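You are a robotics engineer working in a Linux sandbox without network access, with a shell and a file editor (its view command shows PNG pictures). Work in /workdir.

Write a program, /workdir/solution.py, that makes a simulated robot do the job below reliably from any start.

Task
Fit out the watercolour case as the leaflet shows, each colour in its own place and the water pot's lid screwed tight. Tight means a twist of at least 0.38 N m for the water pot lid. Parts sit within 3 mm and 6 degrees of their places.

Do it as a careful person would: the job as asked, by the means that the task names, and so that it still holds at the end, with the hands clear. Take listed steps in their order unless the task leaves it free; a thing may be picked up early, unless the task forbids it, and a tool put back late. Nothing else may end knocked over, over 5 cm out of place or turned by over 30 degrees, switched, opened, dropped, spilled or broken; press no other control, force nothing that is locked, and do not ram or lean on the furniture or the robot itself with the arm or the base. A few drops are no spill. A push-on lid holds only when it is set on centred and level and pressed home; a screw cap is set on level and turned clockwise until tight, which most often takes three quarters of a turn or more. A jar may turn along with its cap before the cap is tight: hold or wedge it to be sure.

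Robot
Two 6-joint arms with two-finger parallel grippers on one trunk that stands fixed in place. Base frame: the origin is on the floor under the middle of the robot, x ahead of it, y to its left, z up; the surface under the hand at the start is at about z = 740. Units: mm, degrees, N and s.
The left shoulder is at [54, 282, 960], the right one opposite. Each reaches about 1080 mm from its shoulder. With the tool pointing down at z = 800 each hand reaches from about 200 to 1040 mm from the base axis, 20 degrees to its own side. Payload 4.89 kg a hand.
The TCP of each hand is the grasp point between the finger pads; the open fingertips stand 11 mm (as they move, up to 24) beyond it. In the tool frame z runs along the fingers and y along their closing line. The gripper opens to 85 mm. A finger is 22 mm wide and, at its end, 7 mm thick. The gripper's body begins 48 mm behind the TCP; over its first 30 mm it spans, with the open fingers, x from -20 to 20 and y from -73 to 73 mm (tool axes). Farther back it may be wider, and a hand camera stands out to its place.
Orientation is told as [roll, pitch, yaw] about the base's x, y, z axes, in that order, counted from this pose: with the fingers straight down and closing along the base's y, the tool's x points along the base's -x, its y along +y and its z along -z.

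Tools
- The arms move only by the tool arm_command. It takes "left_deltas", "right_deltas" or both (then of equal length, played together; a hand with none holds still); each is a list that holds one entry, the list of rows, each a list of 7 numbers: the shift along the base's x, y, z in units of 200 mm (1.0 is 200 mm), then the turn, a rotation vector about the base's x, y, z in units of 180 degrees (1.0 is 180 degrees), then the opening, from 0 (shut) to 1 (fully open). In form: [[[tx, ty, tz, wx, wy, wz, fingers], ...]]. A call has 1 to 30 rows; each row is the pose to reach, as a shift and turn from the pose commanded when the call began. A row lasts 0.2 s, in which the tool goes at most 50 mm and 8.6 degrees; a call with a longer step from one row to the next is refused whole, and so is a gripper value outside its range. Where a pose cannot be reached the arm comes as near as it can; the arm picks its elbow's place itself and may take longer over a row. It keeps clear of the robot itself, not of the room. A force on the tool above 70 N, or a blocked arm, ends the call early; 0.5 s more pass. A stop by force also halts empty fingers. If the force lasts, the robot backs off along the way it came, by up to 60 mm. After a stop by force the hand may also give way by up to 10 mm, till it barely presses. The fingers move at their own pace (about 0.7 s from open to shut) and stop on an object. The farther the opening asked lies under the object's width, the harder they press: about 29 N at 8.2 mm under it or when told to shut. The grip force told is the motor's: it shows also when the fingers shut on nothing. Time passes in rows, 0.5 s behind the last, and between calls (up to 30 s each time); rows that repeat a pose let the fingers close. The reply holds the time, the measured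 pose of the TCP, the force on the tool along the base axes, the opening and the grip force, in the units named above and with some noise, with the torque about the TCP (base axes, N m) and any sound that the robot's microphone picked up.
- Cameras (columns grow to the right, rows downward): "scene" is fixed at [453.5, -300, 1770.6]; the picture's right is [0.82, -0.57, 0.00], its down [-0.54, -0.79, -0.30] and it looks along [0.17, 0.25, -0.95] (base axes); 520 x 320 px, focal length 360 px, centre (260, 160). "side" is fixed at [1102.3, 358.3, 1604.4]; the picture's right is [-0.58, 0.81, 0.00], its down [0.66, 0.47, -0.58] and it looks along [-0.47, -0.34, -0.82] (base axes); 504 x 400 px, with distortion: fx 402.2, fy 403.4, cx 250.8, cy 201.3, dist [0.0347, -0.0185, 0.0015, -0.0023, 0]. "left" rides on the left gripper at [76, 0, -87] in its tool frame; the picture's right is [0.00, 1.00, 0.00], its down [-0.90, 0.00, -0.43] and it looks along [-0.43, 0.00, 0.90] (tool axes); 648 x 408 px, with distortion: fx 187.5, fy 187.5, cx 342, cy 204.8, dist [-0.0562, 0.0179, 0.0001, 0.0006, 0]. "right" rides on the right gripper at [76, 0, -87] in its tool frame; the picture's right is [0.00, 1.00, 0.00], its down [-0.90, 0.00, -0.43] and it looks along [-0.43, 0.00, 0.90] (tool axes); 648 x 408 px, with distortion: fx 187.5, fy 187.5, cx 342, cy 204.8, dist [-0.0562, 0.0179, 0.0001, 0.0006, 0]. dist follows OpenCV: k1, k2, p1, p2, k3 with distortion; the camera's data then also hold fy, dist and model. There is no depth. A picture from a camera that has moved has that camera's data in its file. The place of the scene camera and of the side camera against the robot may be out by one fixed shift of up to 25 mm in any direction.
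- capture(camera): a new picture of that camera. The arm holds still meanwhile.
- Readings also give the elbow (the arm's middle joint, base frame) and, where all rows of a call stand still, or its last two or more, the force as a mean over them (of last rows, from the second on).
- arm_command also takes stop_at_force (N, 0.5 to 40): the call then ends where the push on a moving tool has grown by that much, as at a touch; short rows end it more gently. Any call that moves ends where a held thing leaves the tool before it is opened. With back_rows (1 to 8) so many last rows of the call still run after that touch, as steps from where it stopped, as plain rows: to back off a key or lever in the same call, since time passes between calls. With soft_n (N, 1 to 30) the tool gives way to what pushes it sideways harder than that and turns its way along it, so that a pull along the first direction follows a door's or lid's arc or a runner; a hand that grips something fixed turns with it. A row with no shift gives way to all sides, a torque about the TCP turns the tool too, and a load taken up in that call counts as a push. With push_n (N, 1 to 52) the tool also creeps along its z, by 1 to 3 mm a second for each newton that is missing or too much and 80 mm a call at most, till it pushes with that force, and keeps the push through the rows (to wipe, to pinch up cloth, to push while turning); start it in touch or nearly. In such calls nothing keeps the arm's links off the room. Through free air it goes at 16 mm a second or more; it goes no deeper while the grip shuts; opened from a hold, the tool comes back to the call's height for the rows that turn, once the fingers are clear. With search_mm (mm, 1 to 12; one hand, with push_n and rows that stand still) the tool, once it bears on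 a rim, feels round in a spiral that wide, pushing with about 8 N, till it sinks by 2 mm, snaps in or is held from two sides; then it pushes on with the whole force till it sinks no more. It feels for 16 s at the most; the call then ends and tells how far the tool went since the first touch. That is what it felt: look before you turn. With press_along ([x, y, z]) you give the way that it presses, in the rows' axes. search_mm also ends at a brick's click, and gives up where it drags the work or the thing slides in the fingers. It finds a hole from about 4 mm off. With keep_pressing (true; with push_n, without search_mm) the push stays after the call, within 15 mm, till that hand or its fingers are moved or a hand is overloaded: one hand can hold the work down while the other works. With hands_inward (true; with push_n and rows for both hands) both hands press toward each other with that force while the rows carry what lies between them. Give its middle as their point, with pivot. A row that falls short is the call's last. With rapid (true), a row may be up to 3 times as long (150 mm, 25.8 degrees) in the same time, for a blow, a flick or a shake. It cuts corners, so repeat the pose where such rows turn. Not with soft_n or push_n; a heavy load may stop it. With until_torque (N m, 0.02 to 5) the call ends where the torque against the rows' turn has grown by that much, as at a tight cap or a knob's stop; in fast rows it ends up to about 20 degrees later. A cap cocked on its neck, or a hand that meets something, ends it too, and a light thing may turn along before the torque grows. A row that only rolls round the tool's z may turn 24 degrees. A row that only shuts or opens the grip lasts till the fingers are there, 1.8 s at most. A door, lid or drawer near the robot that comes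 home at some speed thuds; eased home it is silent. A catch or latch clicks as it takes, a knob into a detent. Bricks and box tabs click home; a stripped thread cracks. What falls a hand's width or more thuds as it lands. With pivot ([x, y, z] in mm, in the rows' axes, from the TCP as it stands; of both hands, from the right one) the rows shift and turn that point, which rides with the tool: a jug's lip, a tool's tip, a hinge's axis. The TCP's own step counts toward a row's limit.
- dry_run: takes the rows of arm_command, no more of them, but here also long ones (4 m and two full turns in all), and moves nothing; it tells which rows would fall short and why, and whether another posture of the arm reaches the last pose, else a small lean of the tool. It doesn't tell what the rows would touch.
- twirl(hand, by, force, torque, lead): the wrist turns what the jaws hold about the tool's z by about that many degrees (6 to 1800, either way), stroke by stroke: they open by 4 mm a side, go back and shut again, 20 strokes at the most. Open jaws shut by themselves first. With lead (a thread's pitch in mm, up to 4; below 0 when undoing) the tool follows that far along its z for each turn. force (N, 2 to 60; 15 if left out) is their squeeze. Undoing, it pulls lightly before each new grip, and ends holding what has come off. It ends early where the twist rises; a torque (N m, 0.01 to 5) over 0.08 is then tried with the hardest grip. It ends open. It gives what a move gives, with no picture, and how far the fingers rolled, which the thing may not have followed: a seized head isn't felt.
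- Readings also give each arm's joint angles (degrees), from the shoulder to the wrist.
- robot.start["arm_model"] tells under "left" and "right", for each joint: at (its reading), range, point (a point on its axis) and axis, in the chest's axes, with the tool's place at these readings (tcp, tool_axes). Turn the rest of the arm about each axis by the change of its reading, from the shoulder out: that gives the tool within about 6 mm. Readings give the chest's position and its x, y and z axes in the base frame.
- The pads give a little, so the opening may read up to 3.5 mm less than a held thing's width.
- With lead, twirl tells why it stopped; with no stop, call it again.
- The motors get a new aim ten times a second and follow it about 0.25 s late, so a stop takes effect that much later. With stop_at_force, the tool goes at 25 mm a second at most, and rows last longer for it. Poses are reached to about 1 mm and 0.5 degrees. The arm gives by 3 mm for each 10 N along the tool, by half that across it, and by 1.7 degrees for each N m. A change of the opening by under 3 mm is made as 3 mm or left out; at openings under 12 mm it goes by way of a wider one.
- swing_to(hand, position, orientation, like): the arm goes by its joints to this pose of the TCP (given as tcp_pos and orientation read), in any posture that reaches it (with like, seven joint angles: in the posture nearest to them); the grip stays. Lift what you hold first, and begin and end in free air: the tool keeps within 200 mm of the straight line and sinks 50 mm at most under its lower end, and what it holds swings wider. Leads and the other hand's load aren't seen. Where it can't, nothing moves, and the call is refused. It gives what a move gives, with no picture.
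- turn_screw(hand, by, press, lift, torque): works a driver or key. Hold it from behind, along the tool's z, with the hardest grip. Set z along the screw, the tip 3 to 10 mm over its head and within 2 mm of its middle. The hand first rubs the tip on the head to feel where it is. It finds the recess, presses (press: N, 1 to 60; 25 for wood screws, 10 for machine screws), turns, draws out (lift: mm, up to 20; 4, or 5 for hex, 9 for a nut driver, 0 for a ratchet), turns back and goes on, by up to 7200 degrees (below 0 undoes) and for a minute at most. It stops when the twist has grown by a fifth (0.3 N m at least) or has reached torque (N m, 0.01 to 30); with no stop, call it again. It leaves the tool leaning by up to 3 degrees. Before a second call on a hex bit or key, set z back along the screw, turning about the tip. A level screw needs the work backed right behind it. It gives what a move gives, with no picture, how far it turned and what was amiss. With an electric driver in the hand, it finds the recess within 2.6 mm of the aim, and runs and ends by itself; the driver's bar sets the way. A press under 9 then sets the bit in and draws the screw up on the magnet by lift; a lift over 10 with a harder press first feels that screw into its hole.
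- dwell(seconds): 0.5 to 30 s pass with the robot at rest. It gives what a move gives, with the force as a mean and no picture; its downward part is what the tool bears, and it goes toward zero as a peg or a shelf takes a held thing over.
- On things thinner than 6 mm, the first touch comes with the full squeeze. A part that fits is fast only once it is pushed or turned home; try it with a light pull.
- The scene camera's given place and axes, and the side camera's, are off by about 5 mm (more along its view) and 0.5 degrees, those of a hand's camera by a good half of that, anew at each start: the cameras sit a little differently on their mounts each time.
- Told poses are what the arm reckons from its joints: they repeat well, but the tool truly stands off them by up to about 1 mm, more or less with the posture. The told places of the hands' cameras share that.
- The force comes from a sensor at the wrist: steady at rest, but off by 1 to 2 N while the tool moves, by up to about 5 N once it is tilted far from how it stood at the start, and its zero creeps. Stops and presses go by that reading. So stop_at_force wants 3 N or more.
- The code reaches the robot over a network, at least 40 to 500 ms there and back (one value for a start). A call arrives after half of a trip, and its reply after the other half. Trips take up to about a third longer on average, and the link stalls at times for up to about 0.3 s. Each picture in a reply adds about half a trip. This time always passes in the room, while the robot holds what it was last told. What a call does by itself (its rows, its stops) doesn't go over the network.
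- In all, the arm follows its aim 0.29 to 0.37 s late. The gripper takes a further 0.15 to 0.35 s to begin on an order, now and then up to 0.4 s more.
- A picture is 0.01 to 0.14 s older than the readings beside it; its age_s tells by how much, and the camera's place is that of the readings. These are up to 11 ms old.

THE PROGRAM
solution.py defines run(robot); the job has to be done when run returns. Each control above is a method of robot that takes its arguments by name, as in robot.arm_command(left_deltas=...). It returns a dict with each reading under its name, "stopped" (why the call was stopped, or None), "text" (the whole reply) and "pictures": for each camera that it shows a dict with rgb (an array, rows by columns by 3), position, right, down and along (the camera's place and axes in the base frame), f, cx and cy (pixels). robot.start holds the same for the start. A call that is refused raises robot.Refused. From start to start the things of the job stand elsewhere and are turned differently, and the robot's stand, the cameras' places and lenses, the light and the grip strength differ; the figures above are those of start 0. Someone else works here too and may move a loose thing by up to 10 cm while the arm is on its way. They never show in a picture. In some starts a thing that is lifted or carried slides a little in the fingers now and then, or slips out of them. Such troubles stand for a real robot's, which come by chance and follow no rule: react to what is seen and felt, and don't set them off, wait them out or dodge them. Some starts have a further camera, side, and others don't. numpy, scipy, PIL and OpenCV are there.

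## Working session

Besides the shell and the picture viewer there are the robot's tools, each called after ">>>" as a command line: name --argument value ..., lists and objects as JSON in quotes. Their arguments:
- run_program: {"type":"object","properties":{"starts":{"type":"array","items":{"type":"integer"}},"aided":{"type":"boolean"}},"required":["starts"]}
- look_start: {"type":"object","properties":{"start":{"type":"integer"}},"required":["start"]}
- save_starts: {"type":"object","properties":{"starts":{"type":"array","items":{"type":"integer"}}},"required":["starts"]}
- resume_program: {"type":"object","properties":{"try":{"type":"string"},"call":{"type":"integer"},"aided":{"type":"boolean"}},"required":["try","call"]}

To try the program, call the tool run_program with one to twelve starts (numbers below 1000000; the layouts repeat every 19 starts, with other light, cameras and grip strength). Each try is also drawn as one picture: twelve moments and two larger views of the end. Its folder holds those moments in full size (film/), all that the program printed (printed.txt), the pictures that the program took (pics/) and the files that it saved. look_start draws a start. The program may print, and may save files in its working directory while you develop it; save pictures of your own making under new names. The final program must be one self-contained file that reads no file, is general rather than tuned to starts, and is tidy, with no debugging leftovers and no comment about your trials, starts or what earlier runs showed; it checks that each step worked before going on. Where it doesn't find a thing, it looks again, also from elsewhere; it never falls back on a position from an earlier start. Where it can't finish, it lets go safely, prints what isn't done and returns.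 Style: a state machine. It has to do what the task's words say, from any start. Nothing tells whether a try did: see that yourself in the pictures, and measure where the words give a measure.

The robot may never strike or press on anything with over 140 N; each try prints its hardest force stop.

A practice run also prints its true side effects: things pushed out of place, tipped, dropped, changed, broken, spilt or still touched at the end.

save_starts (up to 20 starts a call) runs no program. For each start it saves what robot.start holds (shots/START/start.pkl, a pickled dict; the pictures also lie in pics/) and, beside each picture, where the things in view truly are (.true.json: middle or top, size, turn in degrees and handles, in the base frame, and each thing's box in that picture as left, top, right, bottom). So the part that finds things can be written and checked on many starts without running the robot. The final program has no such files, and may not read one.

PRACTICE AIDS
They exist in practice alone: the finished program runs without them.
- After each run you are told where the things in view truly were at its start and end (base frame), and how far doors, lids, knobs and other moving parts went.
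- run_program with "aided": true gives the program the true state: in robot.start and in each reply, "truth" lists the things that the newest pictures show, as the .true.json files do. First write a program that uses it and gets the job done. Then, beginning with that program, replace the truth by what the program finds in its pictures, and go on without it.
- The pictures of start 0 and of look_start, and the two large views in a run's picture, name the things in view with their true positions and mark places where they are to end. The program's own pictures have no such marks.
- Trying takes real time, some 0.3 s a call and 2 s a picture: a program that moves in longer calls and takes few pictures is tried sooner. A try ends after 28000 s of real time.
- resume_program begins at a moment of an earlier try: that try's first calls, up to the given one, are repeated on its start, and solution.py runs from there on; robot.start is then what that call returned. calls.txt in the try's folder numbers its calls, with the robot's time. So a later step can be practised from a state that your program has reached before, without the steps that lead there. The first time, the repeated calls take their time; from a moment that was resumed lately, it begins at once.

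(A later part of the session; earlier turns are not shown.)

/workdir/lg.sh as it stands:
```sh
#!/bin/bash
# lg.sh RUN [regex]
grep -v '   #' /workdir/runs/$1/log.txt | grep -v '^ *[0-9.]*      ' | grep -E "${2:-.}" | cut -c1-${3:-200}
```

```bash
cd /workdir && ./lg.sh 024_start134 'seen|SETB|NOTS|shadows' 210 | sed -n '3,30p'; grep -E '(white|orange) pan \(' runs/024_start134/log.txt | head -12; echo; ./lg.sh 024_start117 'seen|SETB|NOTS|height' 210 | sed -n '1,16p'; grep -E 'rail \(' runs/024_start117/log.txt | head -14
```

```text
 178.9   SETBACK it is not where it was seen
 192.7   seen (717.7 345.3 747.5|t0.0 y85.3) 0.58 TRUE teal paint pan e[-0.3  0.3  0.5] t180 y-95.0 plan left lay (717.7 345.3 771.1|t0.0 h-4.7) > (753.5 203.2 780.1|t0.0 h-29.8) w19/33
 207.9   shadows [None, np.float32(0.6774151)]
 212.4   seen (718.1 344.5 747.5|t180.0 y130.3) 0.59 TRUE teal paint pan e[ 0.1 -0.5  0.5] t180 y-95.0 plan left lay (718.9 354.2 768.3|t25.0 h-94.6) > (753.6 184.4 773.2|t55.0 h-89.8) w30/44
 238.8   seen (753.8 201.6 759.0|t90.0 y90.3) 0.62 TRUE teal paint pan e[-0.2 -0.4  1. ] t90 y-103.0 plan left lay (753.8 209.4 780.6|t20.0 h-89.7) > (753.6 185.6 774.1|t50.0 h-89.8) w30/44
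 262.8   seen (753.6 199.5 756.5|t0.0 y90.2) 0.73 TRUE teal paint pan e[ 0.6 -0.5  0.5] t0 y91.0 plan left lay (753.6 199.5 779.5|t0.0 h-89.8) > (753.5 203.2 779.5|t0.0 h0.2) w30/44
 267.0   SETBACK it is not where it was seen
 285.2   seen (755.7 319.3 747.5|t0.0 y78.2) 0.82 TRUE green paint pan e[-0.3  0.3  0.5] t0 y78.0 plan left lay (753.9 310.6 770.4|t5.0 h78.2) > (619.6 224.7 779.4|t5.0 h0.2) w30/44
 289.2   seen (771.1 43.1 756.5|t0.0 y162.8) 0.69 TRUE white paint pan e[0.1 0.1 0.5] t0 y163.0 plan left lay (771.1 43.1 780.1|t0.0 h72.8) > (754.1 49.2 780.1|t0.0 h-29.8) w19/33
 296.3   shadows [np.float32(6.60325), None]
 300.9   seen (606.4 85.6 756.5|t0.0 y142.2) 0.81 TRUE beige paint pan e[ 0.4 -0.4  0.5] t0 y142.0 plan left lay (606.4 85.6 780.1|t0.0 h-127.8) > (603.9 92.7 780.1|t0.0 h-29.8) w19/33
 304.9   shadows [np.float32(8.9077015), None]
 309.1   seen (770.7 43.2 756.5|t0.0 y162.6) 0.67 TRUE white paint pan e[-0.3  0.2  0.5] t0 y163.0 plan left seat (770.7 43.2 779.5|t0.0 h-17.4) > (760.6 -39.0 790.5|t0.0 h-90.0) w30/44
 331.7   seen (716.5 122.9 756.5|t0.0 y108.3) 0.75 TRUE yellow paint pan e[ 0.5 -0.1  0.5] t0 y-72.0 plan left seat (716.5 122.9 779.5|t0.0 h-71.7) > (760.6 -65.3 790.5|t0.0 h-90.0) w30/44
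 531.2   SETBACK no way to take it
 552.1   SETBACK no way to take it
 566.3   SETBACK no way to take it
 579.6   SETBACK no way to take it
 591.9   SETBACK no way to take it
 612.8   seen (755.7 319.6 747.5|t0.0 y78.3) 0.76 TRUE green paint pan e[-0.3  0.6  0.5] t0 y78.0 plan left lay (755.7 319.6 771.1|t0.0 h-11.7) > (753.8 115.2 780.1|t0.0 h0.2) w19/33
  73.5      white pan (770.7 42.7 756.5|t0.0 y162.7) 0.74 ? 
  73.5      orange pan (606.0 86.1 756.5|t0.0 y142.8) 0.63 ? 
 128.9      white pan (633.8 303.8 747.5|t0.0 y85.7) 0.65 ? 
 128.9      orange pan (606.0 86.1 756.5|t0.0 y142.8) 0.63 ? 
 166.6      white pan (633.8 303.8 747.5|t0.0 y85.7) 0.65 ? 
 166.6      orange pan (606.0 86.1 756.5|t0.0 y142.8) 0.63 ? 
 185.9      white pan (718.4 344.8 747.5|t0.0 y83.7) 0.63 ? 
 185.9      orange pan (770.0 42.7 756.5|t0.0 y163.2) 0.73 ? 
 275.7      white pan (752.4 303.8 746.8|t9.1 y77.3) 0.45 ? 
 275.7      orange pan (770.7 42.8 756.5|t0.0 y162.9) 0.78 ? 
 388.6      white pan (760.4 -39.1 767.5|t0.0 y90.0) 0.67  S
 388.6      orange pan (755.7 319.2 747.5|t0.0 y78.0) 0.82  

  99.8   seen (768.4 -317.8 752.9|t0.0 y174.7) 0.65 TRUE pan rail e[-0.6  0.2 -0.1] t0 y-5.0 plan right seat (768.4 -317.8 773.7|t0.0 h-5.3) > (759.8 96.0 781.7|t0.0 h90.2) w37/51
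 110.8   SETBACK stopped in row 10 (right hand): the held thing left the tool; the commanded pose is now the measured one
 132.2   seen (747.5 -147.8 770.4|t5.7 y26.8) 0.79 TRUE pan rail e[0.5 0.2 0.4] t169 y27.0 plan right seat (745.6 -147.0 791.1|t5.7 h26.8) > (759.1 95.7 781.7|t0.0 h90.1) w37/51
 148.2   height 2.6
 193.4   seen (650.0 -245.7 752.9|t0.0 y90.4) 0.81 TRUE pan rail e[ 0.  -0.7 -0.1] t0 y-90.0 plan right seat (650.0 -245.7 773.7|t0.0 h-89.6) > (699.1 96.2 781.7|t0.0 h-89.9) w37/51
 201.8   SETBACK stopped in row 6 (right hand): the held thing left the tool; the commanded pose is now the measured one
 224.2   seen (650.1 -245.5 752.9|t0.0 y90.3) 0.84 TRUE pan rail e[ 0.1 -0.5 -0.1] t0 y-90.0 plan right seat (650.1 -245.5 773.7|t0.0 h-89.7) > (697.8 95.2 781.7|t0.0 h-89.7) w37/51
 240.3   height 2.5
 262.4   NOTSEATED back rail 2
 271.6   seen (760.5 96.0 760.9|t0.0 y90.0) 0.58 TRUE pan rail e[ 0.5 -0.  -0.1] t180 y90.0 plan left seat (760.5 96.0 781.7|t0.0 h-90.0) > (760.5 96.0 781.7|t0.0 h-90.0) w37/51
 277.0   seen (523.3 342.9 749.8|t60.6 y146.5) 0.57 TRUE beige paint pan e[ 1.3 -0.1 -1.2] t56 y-33.0 plan left lay (523.4 343.4 772.8|t1.4 h-34.3) > (594.0 293.0 776.3|t40.0 h0.2) w30/44
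 293.2   height -2.1
 301.5   seen (581.6 292.4 755.9|t0.0 y178.3) 0.57 TRUE beige paint pan e[-0.4  0.4 -0.1] t0 y-1.0 plan left lay (581.6 292.4 778.9|t0.0 h-1.7) > (579.2 293.0 778.8|t0.0 h0.2) w30/44
 309.2   seen (563.2 455.3 755.9|t0.0 y74.0) 0.68 TRUE white paint pan e[ 0.2  0.3 -0.1] t0 y-105.0 plan left lay (563.2 455.3 779.6|t0.0 h-16.0) > (654.3 271.2 779.5|t0.0 h0.2) w19/33
 318.2   seen (563.0 455.2 755.9|t0.0 y74.8) 0.74 TRUE white paint pan e[-0.   0.2 -0.1] t0 y-105.0 plan left seat (563.0 455.2 778.9|t0.0 h-105.2) > (760.5 161.0 789.9|t0.0 h-90.0) w30/44
 333.9   height 5.2
  77.6      back rail (769.4 -318.3 752.9|t0.0 y174.8) 0.67  
  77.6      front rail (650.2 -245.4 752.9|t0.0 y90.3) 0.79  
 122.9      back rail (747.0 -148.0 769.7|t5.3 y26.9) 0.68  
 122.9      front rail (650.2 -245.4 752.9|t0.0 y90.3) 0.79  
 178.5      back rail (760.1 96.3 760.9|t0.0 y90.1) 0.79  S
 178.5      front rail (650.2 -245.4 752.9|t0.0 y90.3) 0.79  
 215.0      back rail (758.8 95.5 760.9|t0.0 y90.3) 0.79  S
 215.0      front rail (650.1 -245.3 752.9|t0.0 y90.5) 0.79  
 262.4      back rail (759.5 96.0 763.9|t0.0 y90.0) 0.62  
 262.4      front rail (699.5 96.0 760.9|t0.0 y90.0) 0.84  S
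 374.8      back rail (760.3 96.3 760.9|t0.0 y90.0) 0.58  S
 374.8      front rail (699.3 96.2 760.9|t0.0 y90.0) 0.84  S
 440.7      back rail (760.3 96.2 760.9|t0.0 y90.1) 0.58  S
 440.7      front rail (699.3 96.2 760.9|t0.0 y90.1) 0.84  S
```

```bash
cd /workdir; ls; wc -l src/*; cat src/1_head.py src/2_geom.py src/3_shapes.py
```

```text
M.py
base.py
cache
cal.pkl
cal0.pkl
cam.py
casegeo.pkl
casegeo.py
casegeo2.pkl
casegeo2.py
col.pkl
collect.py
dev.py
e1.py
e2.py
e3.py
e4.py
ex1.py
ex2.py
fit0.py
grid.py
lg.sh
lidtest.py
log.txt
mk.py
mkscenes.py
mos.py
o1.txt
o2.txt
objgeo.py
pics
prof.pkl
ref.pkl
runs
rv.py
s1.py
s10.py
s11.py
s12.py
s13.py
s14.py
s15.py
s16.py
s17.py
s18.py
s19.py
s2.py
s20.py
s21.py
s22.py
s23.py
s24.py
s25.py
s26.py
s27.py
s28.py
s3.py
s30.py
s31.py
s32.py
s33.py
s34.py
s35.py
s36.py
s37.py
s38.py
s39.py
s4.py
s40.py
s41.py
s42.py
s43.py
s44.py
s45.py
s46.py
s47.py
s48.py
s49.py
s5.py
s50.py
s51.py
s52.py
s53.py
s54.py
s6.py
s7.py
s8.py
s9.py
shim.py
shots
show.py
solution.py
src
src_019
src_022
src_023
st1.pkl
st2.pkl
start0
sub.py
t0.py
t_cal.py
t_pan.py
t_plan.py
t_plan2.py
t_stat.py
t_sur2.py
t_survey.py
tr.py
v
   15 src/1_head.py
  191 src/2_geom.py
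  217 src/3_shapes.py
  252 src/4_vision.py
  208 src/5_recognise.py
  288 src/6_scene.py
  144 src/7_arm.py
  234 src/8_plan.py
  493 src/9_job.py
 2042 total
"""Fits out the watercolour case in the order that its leaflet shows.

Units are mm, degrees and N. A pose is a 4 x 4 matrix in the robot's base frame.
"""
import functools
import itertools
from collections import namedtuple

import cv2
import numpy as np
from scipy.ndimage import map_coordinates
from scipy.optimize import linear_sum_assignment
from scipy.spatial import ConvexHull
from scipy.spatial.transform import Rotation


# ---------------------------------------------------------------- geometry

X, Y, Z = np.eye(3)


def unit(v):
    v = np.asarray(v, float)
    return v / (np.linalg.norm(v, axis=-1, keepdims=True) + 1e-12)


def shift(*xyz):
    pose = np.eye(4)
    pose[:3, 3] = np.hstack(xyz)
    return pose


def turn(vector):
    pose = np.eye(4)
    pose[:3, :3] = Rotation.from_rotvec(vector, degrees=True).as_matrix()
    return pose


def spin(degrees):
    return turn(Z * degrees)


def spin_about(pose, degrees):
    """The pose, turned about the upright through its origin."""
    return put_at(spin(degrees) @ pose, place_of(pose))


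def inverse(pose):
    return np.linalg.inv(pose)


def carry(pose, points):
    return np.asarray(points, float) @ pose[:3, :3].T + pose[:3, 3]


def place_of(pose):
    return pose[..., :3, 3]


def put_at(pose, position):
    pose = pose.copy()
    pose[:3, 3] = position
    return pose


def turn_of(pose):
    return Rotation.from_matrix(pose[:3, :3]).as_rotvec(degrees=True)


def yaw_of(pose):
    return np.degrees(np.arctan2(pose[1, 0] - pose[0, 1], pose[0, 0] + pose[1, 1]))


def angle_between(a, b):
    return np.degrees(np.arccos(np.clip(unit(a) @ unit(b), -1, 1)))


def tilt_of(pose):
    return angle_between(pose[:3, 2], Z)


def angle_apart(a, b):
    return np.linalg.norm(turn_of(inverse(a) @ b))


def swing(a, b):
    """The shortest turn that takes direction a to direction b."""
    return turn(unit(np.cross(a, b)) * angle_between(a, b))


def midway(a, b):
    return put_at(a @ turn(turn_of(inverse(a) @ b) / 2), place_of(a + b) / 2)


def wrap(degrees, period=360):
    return (degrees + period / 2) % period - period / 2


def distance(a, b):
    """Horizontal distance of two poses."""
    return np.linalg.norm(a[:2, 3] - b[:2, 3])


def block(x0, x1, y0, y1, z0, z1):
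    """A box as (pose of its middle, half sizes)."""
    low, high = np.array([x0, y0, z0], float), np.array([x1, y1, z1], float)
    return shift((low + high) / 2), np.abs(high - low) / 2


def moved(pose, blocks):
    return [(pose @ middle, half) for middle, half in blocks]


def corners(middle, half):
    return carry(middle, np.array(list(itertools.product((-1, 1), repeat=3))) * half)


def skin(blocks, spacing):
    """Points on the faces of boxes."""
    points = []
    for middle, half in blocks:
        axes = [np.linspace(-1, 1, int(np.ceil(2 * h / spacing)) + 1) for h in half]
        grid = np.stack(np.meshgrid(*axes), -1).reshape(-1, 3)
        points.append(carry(middle, grid[np.abs(grid).max(1) == 1] * half))
    return np.vstack(points)


class Obstacles:
    """Boxes to keep clear of."""

    def __init__(self, blocks):
        self.middles = np.array([middle for middle, _ in blocks])
        self.halves = np.array([half for _, half in blocks])
        self.extents = np.einsum('nij,nj->ni', np.abs(self.middles[:, :3, :3]), self.halves)

    def gap(self, points, limit):
        """Least distance from the points to the boxes, up to a limit; below zero inside one."""
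        points, places = np.atleast_2d(points), place_of(self.middles)
        apart = np.maximum(points.min(0) - places, places - points.max(0)) - self.extents
        near = apart.max(1) < limit
        out = np.abs((points - places[near, None]) @ self.middles[near, :3, :3]) - self.halves[near, None]
        away = np.linalg.norm(np.maximum(out, 0), axis=2) + np.minimum(out.max(2), 0)
        return away.min(initial=limit)

    def clear(self, points, margin):
        return self.gap(points, margin) >= margin


def hidden(eye, points, blocks):
    """Which of the sight lines from the eye to the points pass through a box."""
    if not blocks or not len(points):
        return np.zeros(len(points), bool)
    middles = np.array([b[0] for b in blocks])
    halves = np.array([b[1] for b in blocks])[:, None]
    start = (eye - place_of(middles))[:, None] @ middles[:, :3, :3]
    way = (points - eye) @ middles[:, :3, :3] + 1e-9
    a, b = (-halves - start) / way, (halves - start) / way
    enter, leave = np.minimum(a, b).max(2), np.maximum(a, b).min(2)
    return ((enter < leave) & (enter < 1) & (leave > 0)).any(0)


# ---------------------------------------------------------------- the gripper

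DOWN = turn(180 * Y)
CAMERA_AT = np.array([76.0, 0.0, -87.0])
FULL_OPENING = 85.0
HOUSING = [block(38, 102, -26, 26, -124, -74), block(-44, 44, -44, 44, -292, -150)]


def fingertip(width):
    """How far the fingertips stand beyond the TCP at this opening."""
    return 24.3 - 57.15 + np.sqrt(57.15 ** 2 - (width / 2 - 5.5) ** 2)


def finger_blocks(width):
    tip, y = fingertip(width), width / 2
    return [block(-11, 11, s * y, s * (y + thickness), tip - back, tip - front)
            for s in (1, -1) for thickness, front, back in ((7, 0, 7), (13.5, 7, 41))]


def palm_blocks(width):
    tip, y, span = fingertip(width), width / 2, 62 + 0.13 * width
    return [block(-19, 19, s * (y + 1), s * (y + 34), tip - 60, tip - 41) for s in (1, -1)] \
        + [block(-20, 20, -span, span, -85, -40), block(-38, 38, -42, 42, -150, -72)]


@functools.lru_cache(maxsize=None)
def finger_points(opening, width):
    """Points on the fingers as they go from an opening to a width."""
    return skin(finger_blocks(opening) + finger_blocks(width), 4.0)


@functools.lru_cache(maxsize=None)
def palm_points(opening):
    """Points on the hand behind its fingers."""
    return skin(palm_blocks(opening) + HOUSING, 18.0)


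@functools.lru_cache(maxsize=None)
def hand_points(opening):
    return np.vstack([skin(finger_blocks(opening), 12.0), palm_points(opening)])


def heading_of(tool):
    """The tool's yaw, once it is stood upright."""
    return yaw_of(swing(tool[:3, 2], -Z) @ tool @ DOWN)

# ---------------------------------------------------------------- shapes

def circle(radius, sides=24):
    angles = np.arange(sides) * 2 * np.pi / sides
    return radius * np.c_[np.cos(angles), np.sin(angles)]


def rectangle(x, y):
    return np.array([[x, y], [-x, y], [-x, -y], [x, -y]], float)


def stack(*layers):
    """The corners of a convex body, from (outline, height) pairs."""
    return np.vstack([np.c_[outline, np.full(len(outline), z)] for outline, z in layers])


def ridges(vertices, spacing, most=80):
    """Samples on the edges of a convex piece: point, tangent and both faces' normals."""
    hull = ConvexHull(vertices)
    samples = []
    for a, neighbours in enumerate(hull.neighbors):
        for k, b in enumerate(neighbours):
            n1, n2 = hull.equations[[a, b], :3]
            if a < b and n1 @ n2 < 0.9999:
                p, q = vertices[np.delete(hull.simplices[a], k)]
                count = np.clip(round(np.linalg.norm(q - p) / spacing), 1, most)
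                samples += [[p + (q - p) * (i + 0.5) / count, unit(np.cross(n1, n2)), n1, n2]
                            for i in range(count)]
    return np.array(samples)


def decal(outline, z, spacing):
    """Samples round a dark patch on a top face; the outline runs anticlockwise."""
    samples = []
    for p, q in zip(outline, np.roll(outline, -1, 0)):
        count = max(1, round(np.linalg.norm(q - p) / spacing))
        samples += [[[*(p + (q - p) * (i + 0.5) / count), z], [*unit(p - q), 0], Z, Z]
                    for i in range(count)]
    return np.array(samples)


class Shape:
    """The edges that a part shows, and the tint that sets it off from what lies round it."""

    def __init__(self, tint, solid, patches=(), shading=0.0, blocks=()):
        samples = np.vstack([solid, *patches])
        self.tint, self.shading, self.blocks = tint, shading, list(blocks)
        self.points, self.tangents = samples[:, 0], samples[:, 1]
        self.normals = samples[:, 2:].swapaxes(0, 1)
        self.values = np.ones((2, len(samples)))
        self.values[1, len(solid):] = 0

    def steps(self, poses, eye, every=1):
        """For each pose and sample the expected step in tint across the edge; 0 if unseen."""
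        local = np.einsum('hji,hj->hi', poses[:, :3, :3], eye - place_of(poses))
        grazing = 0.06 * np.linalg.norm(local, axis=1, keepdims=True)
        seen = []
        for normals, values in zip(self.normals[:, ::every], self.values[:, ::every]):
            facing = local @ normals.T - (self.points[::every] * normals).sum(1) > grazing
            seen.append(facing * values * (1 + self.shading * poses[:, 2, :3] @ normals.T))
        step = seen[0] - seen[1]
        return np.sign(step) * (np.abs(step) > 0.25)


def box_edges(*profile):
    """The edges of a box-like body, from (half length, half width, height) triples."""
    return ridges(stack(*((rectangle(x, y), z) for x, y, z in profile)), 3.0, 18)


def round_edges(*profile):
    """The edges of a round body, from (radius, height) pairs."""
    return ridges(stack(*((circle(radius), z) for radius, z in profile)), 4.0)


# ---------------------------------------------------------------- the kit and its leaflet

# The case's frame: origin in the middle of its underside, x to its back, y to its left.
FLOOR = 8.0
RAIL_ROWS, RAIL_Y, CELL_PITCH = (45.0, -16.0), 55.5, 26.0
SPONGE_AT, DISH_AT, RING_AT = (46.0, -56.3), (-17.0, -88.2), (46.0, -114.2)
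FORK_X, FORK_YS = -64.0, (-20.0, 60.0)
CASE_WALLS = [wall for s in (1, -1) for wall in (block(s * 84.4, s * 92, -153, 153, 0, 18),
                                                 block(-92, 92, s * 145.1, s * 153, 0, 18))]


def case_blocks():
    blocks = list(CASE_WALLS)
    for s in (1, -1):
        for x in RAIL_ROWS:
            y = RAIL_Y + s * 80.9
            blocks.append(block(x - 22.8, x + 22.8, y, y + s * 3.7, FLOOR, 13))
            blocks += [block(x + q * 19.15, x + q * 22.85, y, y - s * 14.6, FLOOR, 13) for q in (1, -1)]
        for (x, y), a, b in ((SPONGE_AT, 20.75, 13.7), (DISH_AT, 20.75, 26.75)):
            blocks += [block(x + s * a, x + s * (a + 2.8), y - b - 2.8, y + b + 2.8, FLOOR, 12),
                       block(x - a - 2.8, x + a + 2.8, y + s * b, y + s * (b + 2.8), FLOOR, 12)]
        blocks += [block(FORK_X + s * 6, FORK_X + s * 10, y - 4, y + 4, FLOOR, 22) for y in FORK_YS]
    blocks += [block(FORK_X - 10, FORK_X + 10, y - 4, y + 4, FLOOR, 14) for y in FORK_YS]
    for k in range(16):
        blocks += moved(shift(RING_AT, 0) @ spin(22.5 * k), [block(19.8, 23.5, -4.6, 4.6, FLOOR, 15)])
    return blocks


def case_shape():
    blocks = case_blocks()
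    samples = np.vstack([ridges(corners(*b), 4.0) for b in blocks])
    samples[:, 0, 2] = np.maximum(samples[:, 0, 2], FLOOR) + 0.8
    inside = (np.abs(samples[:, 0, 0]) < 85) & (np.abs(samples[:, 0, 1]) < 146)
    return Shape('wood', samples[inside], blocks=blocks)


CASE = case_shape()
CASE_OUTLINE = block(-92, 92, -153, 153, 0, 60)
CASE_FLOOR = block(-92, 92, -153, 153, 0, FLOOR)

# The work station, in the frame of the case as it stands on its mat at first.
MAT_HEIGHT, MAT_THICKNESS, REST_HEIGHT = 749.0, 9.0, 8.7
TABLE = block(-202, 230, -535, 535, -50, -MAT_THICKNESS)
MAT = block(-174, 105, -431, 431, -MAT_THICKNESS, 0)
LEAFLET_STAND = moved(shift(118.5, 0, 1) @ turn(20 * Y), [block(0, 80, -262, 158, -12, 310)]) \
    + [block(108, 130, -262, 158, -MAT_THICKNESS, 4), block(130, 300, -262, 158, -MAT_THICKNESS, 30)]
TUB = block(119, 300, 216, 502, -MAT_THICKNESS, 64)
BRUSH_REST = [block(-154, -133, y - 4, y + 4, 0, 22) for y in (-30, 49)]
FURNITURE = LEAFLET_STAND + [TUB] + BRUSH_REST


# Hues: ranges of green to red, of blue to red and of blue itself, as logarithms and against the mat's.
ANY = (-9, 9)
ANY_HUE = (ANY, ANY, ANY)
GREY, WHITE = ((-0.05, 0.5), (0.1, 0.9), ANY), ((-0.05, 0.5), (0.1, 0.9), (0.25, 9))
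BLUE, YELLOW, RED = ((0.2, 9), (0.55, 9), ANY), ((-0.3, 0.3), (-9, -0.2), ANY), ((-9, -0.35), (-9, 0.1), ANY)


class Kind:
    """A sort of part. Its origin is in its middle, z points up and the fingers close along y.

    depth: how far beyond its middle the fingertips go. offsets: where along a side it may be held.
    leans: how far the tool may lean on it while it is seated. turns: the yaws that seat it alike,
    or for a round part the tool's headings. squeeze: how far under its width the jaws are sent,
    give: how far under it they may then stand.
    """

    def __init__(self, size, shape, hues, depth, offsets=(0,), leans=15, turns=(0, 180), squeeze=10,
                 give=4.5, is_round=False, body=None):
        self.size, self.shape, self.hues = np.array(size, float), shape, hues
        self.depth, self.offsets, self.leans, self.turns = depth, offsets, leans, turns
        self.squeeze, self.give, self.is_round = squeeze, give, is_round
        half = self.size / 2
        if is_round:
            self.body = [(spin(yaw), half * [1, 0.58, 1]) for yaw in (0, 60, 120)]
        else:
            self.body = [body or (np.eye(4), half)]

    def stretch(self, width):
        """By what factor squeeze and give grow in a hold across this width."""
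        return max(1.0, width / self.size[1])

    def height(self, poses):
        """How far the middle lies above the lowest point in these attitudes."""
        up = np.abs(poses[..., 2, :3])
        if self.is_round:
            return (np.hypot(up[..., 0], up[..., 1]) * self.size[0] + up[..., 2] * self.size[2]) / 2
        return up @ self.size / 2


PAN_EDGES = box_edges((9.7, 15.2, -4.5), (9.7, 15.2, 6))
PAINTED_PAN = Shape('white', PAN_EDGES, [decal(rectangle(7.8, 13.3), 6.2, 3.0)], shading=0.7)
POT_EDGES = round_edges((18, -21), (19.3, -18.5), (19.3, 4), (16.3, 21))
SHUT_POT_EDGES = round_edges((18, -22.5), (19.3, -20), (20.3, 9.5), (20.3, 22))
HANDLE_EDGES = ridges(stack((circle(3, 12), -62), (circle(5, 12), -35), (circle(5, 12), 62))[:, [2, 0, 1]], 4.0)
ANY_HEADING = (0, 30, -30, 60, -60, 90, -90)

RAIL = Kind((161, 37, 8), Shape('grey', box_edges((80.5, 18.5, 1), (80.5, 18.5, 2.5), (78, 17, 5))), GREY, 2.0,
            offsets=(0, 0.12, -0.12, 0.24, -0.24, 0.34, -0.34))
PAN = Kind((19, 30, 14), Shape('white', PAN_EDGES, shading=0.7), ANY_HUE, 0.5,
           offsets=(0, 0.18, -0.18, 0.36, -0.36), leans=5)
SPONGE = Kind((40, 26, 20), Shape('yellow', box_edges((19.3, 12.3, -9), (19.7, 13, 9.5))), YELLOW, 3.0,
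              offsets=(0, 0.2, -0.2), give=9.5)
DISH = Kind((52, 40, 15), Shape('white', box_edges((24, 18, -7.5), (26, 20, 7.5)), shading=0.7), WHITE, 1.5,
            offsets=(0, 0.2, -0.2))
POT = Kind((38.6, 38.6, 42), Shape('cool', POT_EDGES, [decal(circle(13.3), 21, 4.0)]), GREY, 7.0,
           turns=ANY_HEADING, is_round=True)
LID = Kind((40.6, 40.6, 13), Shape('cool', round_edges((19.8, -6.5), (20.3, 6))), BLUE, 3.5,
           leans=0, turns=(110, 90), is_round=True)
SHUT_POT = Kind((40.6, 40.6, 45), Shape('cool', SHUT_POT_EDGES), BLUE, -15.0,
                leans=0, turns=ANY_HEADING, give=6.0, is_round=True)
BRUSH = Kind((124, 10, 10), Shape('red', HANDLE_EDGES), RED, 4.0, offsets=(0.1, 0, 0.2), turns=(0,),
             body=block(-62, 112, -5, 5, -5, 5))

# The paints in the leaflet's order, each with its colour as a multiple of the mat's.
PAINTS = {'white': (1.56, 1.86, 2.29), 'yellow': (1.75, 1.69, 0.56), 'orange': (1.76, 1.00, 0.54),
          'red': (1.38, 0.41, 0.48), 'pink': (1.61, 1.05, 1.76), 'purple': (0.87, 0.57, 1.61),
          'blue': (0.41, 0.63, 1.94), 'teal': (0.37, 1.36, 1.70), 'green': (0.53, 1.19, 0.57),
          'beige': (1.49, 1.43, 1.16), 'brown': (0.92, 0.68, 0.60), 'black': (0.40, 0.43, 0.53)}
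SHADED_WHITE = (1.5, 1.62, 1.85)
PALE = [list(PAINTS).index(colour) for colour in ('white', 'beige')]
BLANK_COSTS = np.array([0.0] + [1.0] * (len(PAINTS) - 1))

Step = namedtuple('Step', 'name kind seat')


def leaflet():
    """The parts in the order of the leaflet, each with its pose in the case."""
    steps = [Step(f'{row} rail', RAIL, shift(x, RAIL_Y, FLOOR + 4) @ spin(90))
             for row, x in zip(('back', 'front'), RAIL_ROWS)]
    for number, colour in enumerate(PAINTS):
        cell = RAIL_ROWS[number // 6], RAIL_Y + (2.5 - number % 6) * CELL_PITCH
        steps.append(Step(f'{colour} pan', PAN, shift(cell, FLOOR + 10) @ spin(90)))
    return steps + [Step('sponge', SPONGE, shift(SPONGE_AT, FLOOR + 10)),
                    Step('dish', DISH, shift(DISH_AT, FLOOR + 7.5) @ spin(90)),
                    Step('water pot', POT, shift(RING_AT, FLOOR + 21)),
                    Step('lid', LID, shift(RING_AT, FLOOR + 48.5)),
                    Step('brush', BRUSH, shift(FORK_X, 32.3, 19) @ spin(-90))]


LEAFLET = leaflet()
SHUT_POT_STEP = Step('shut water pot', SHUT_POT, shift(RING_AT, FLOOR + SHUT_POT.size[2] / 2))
```

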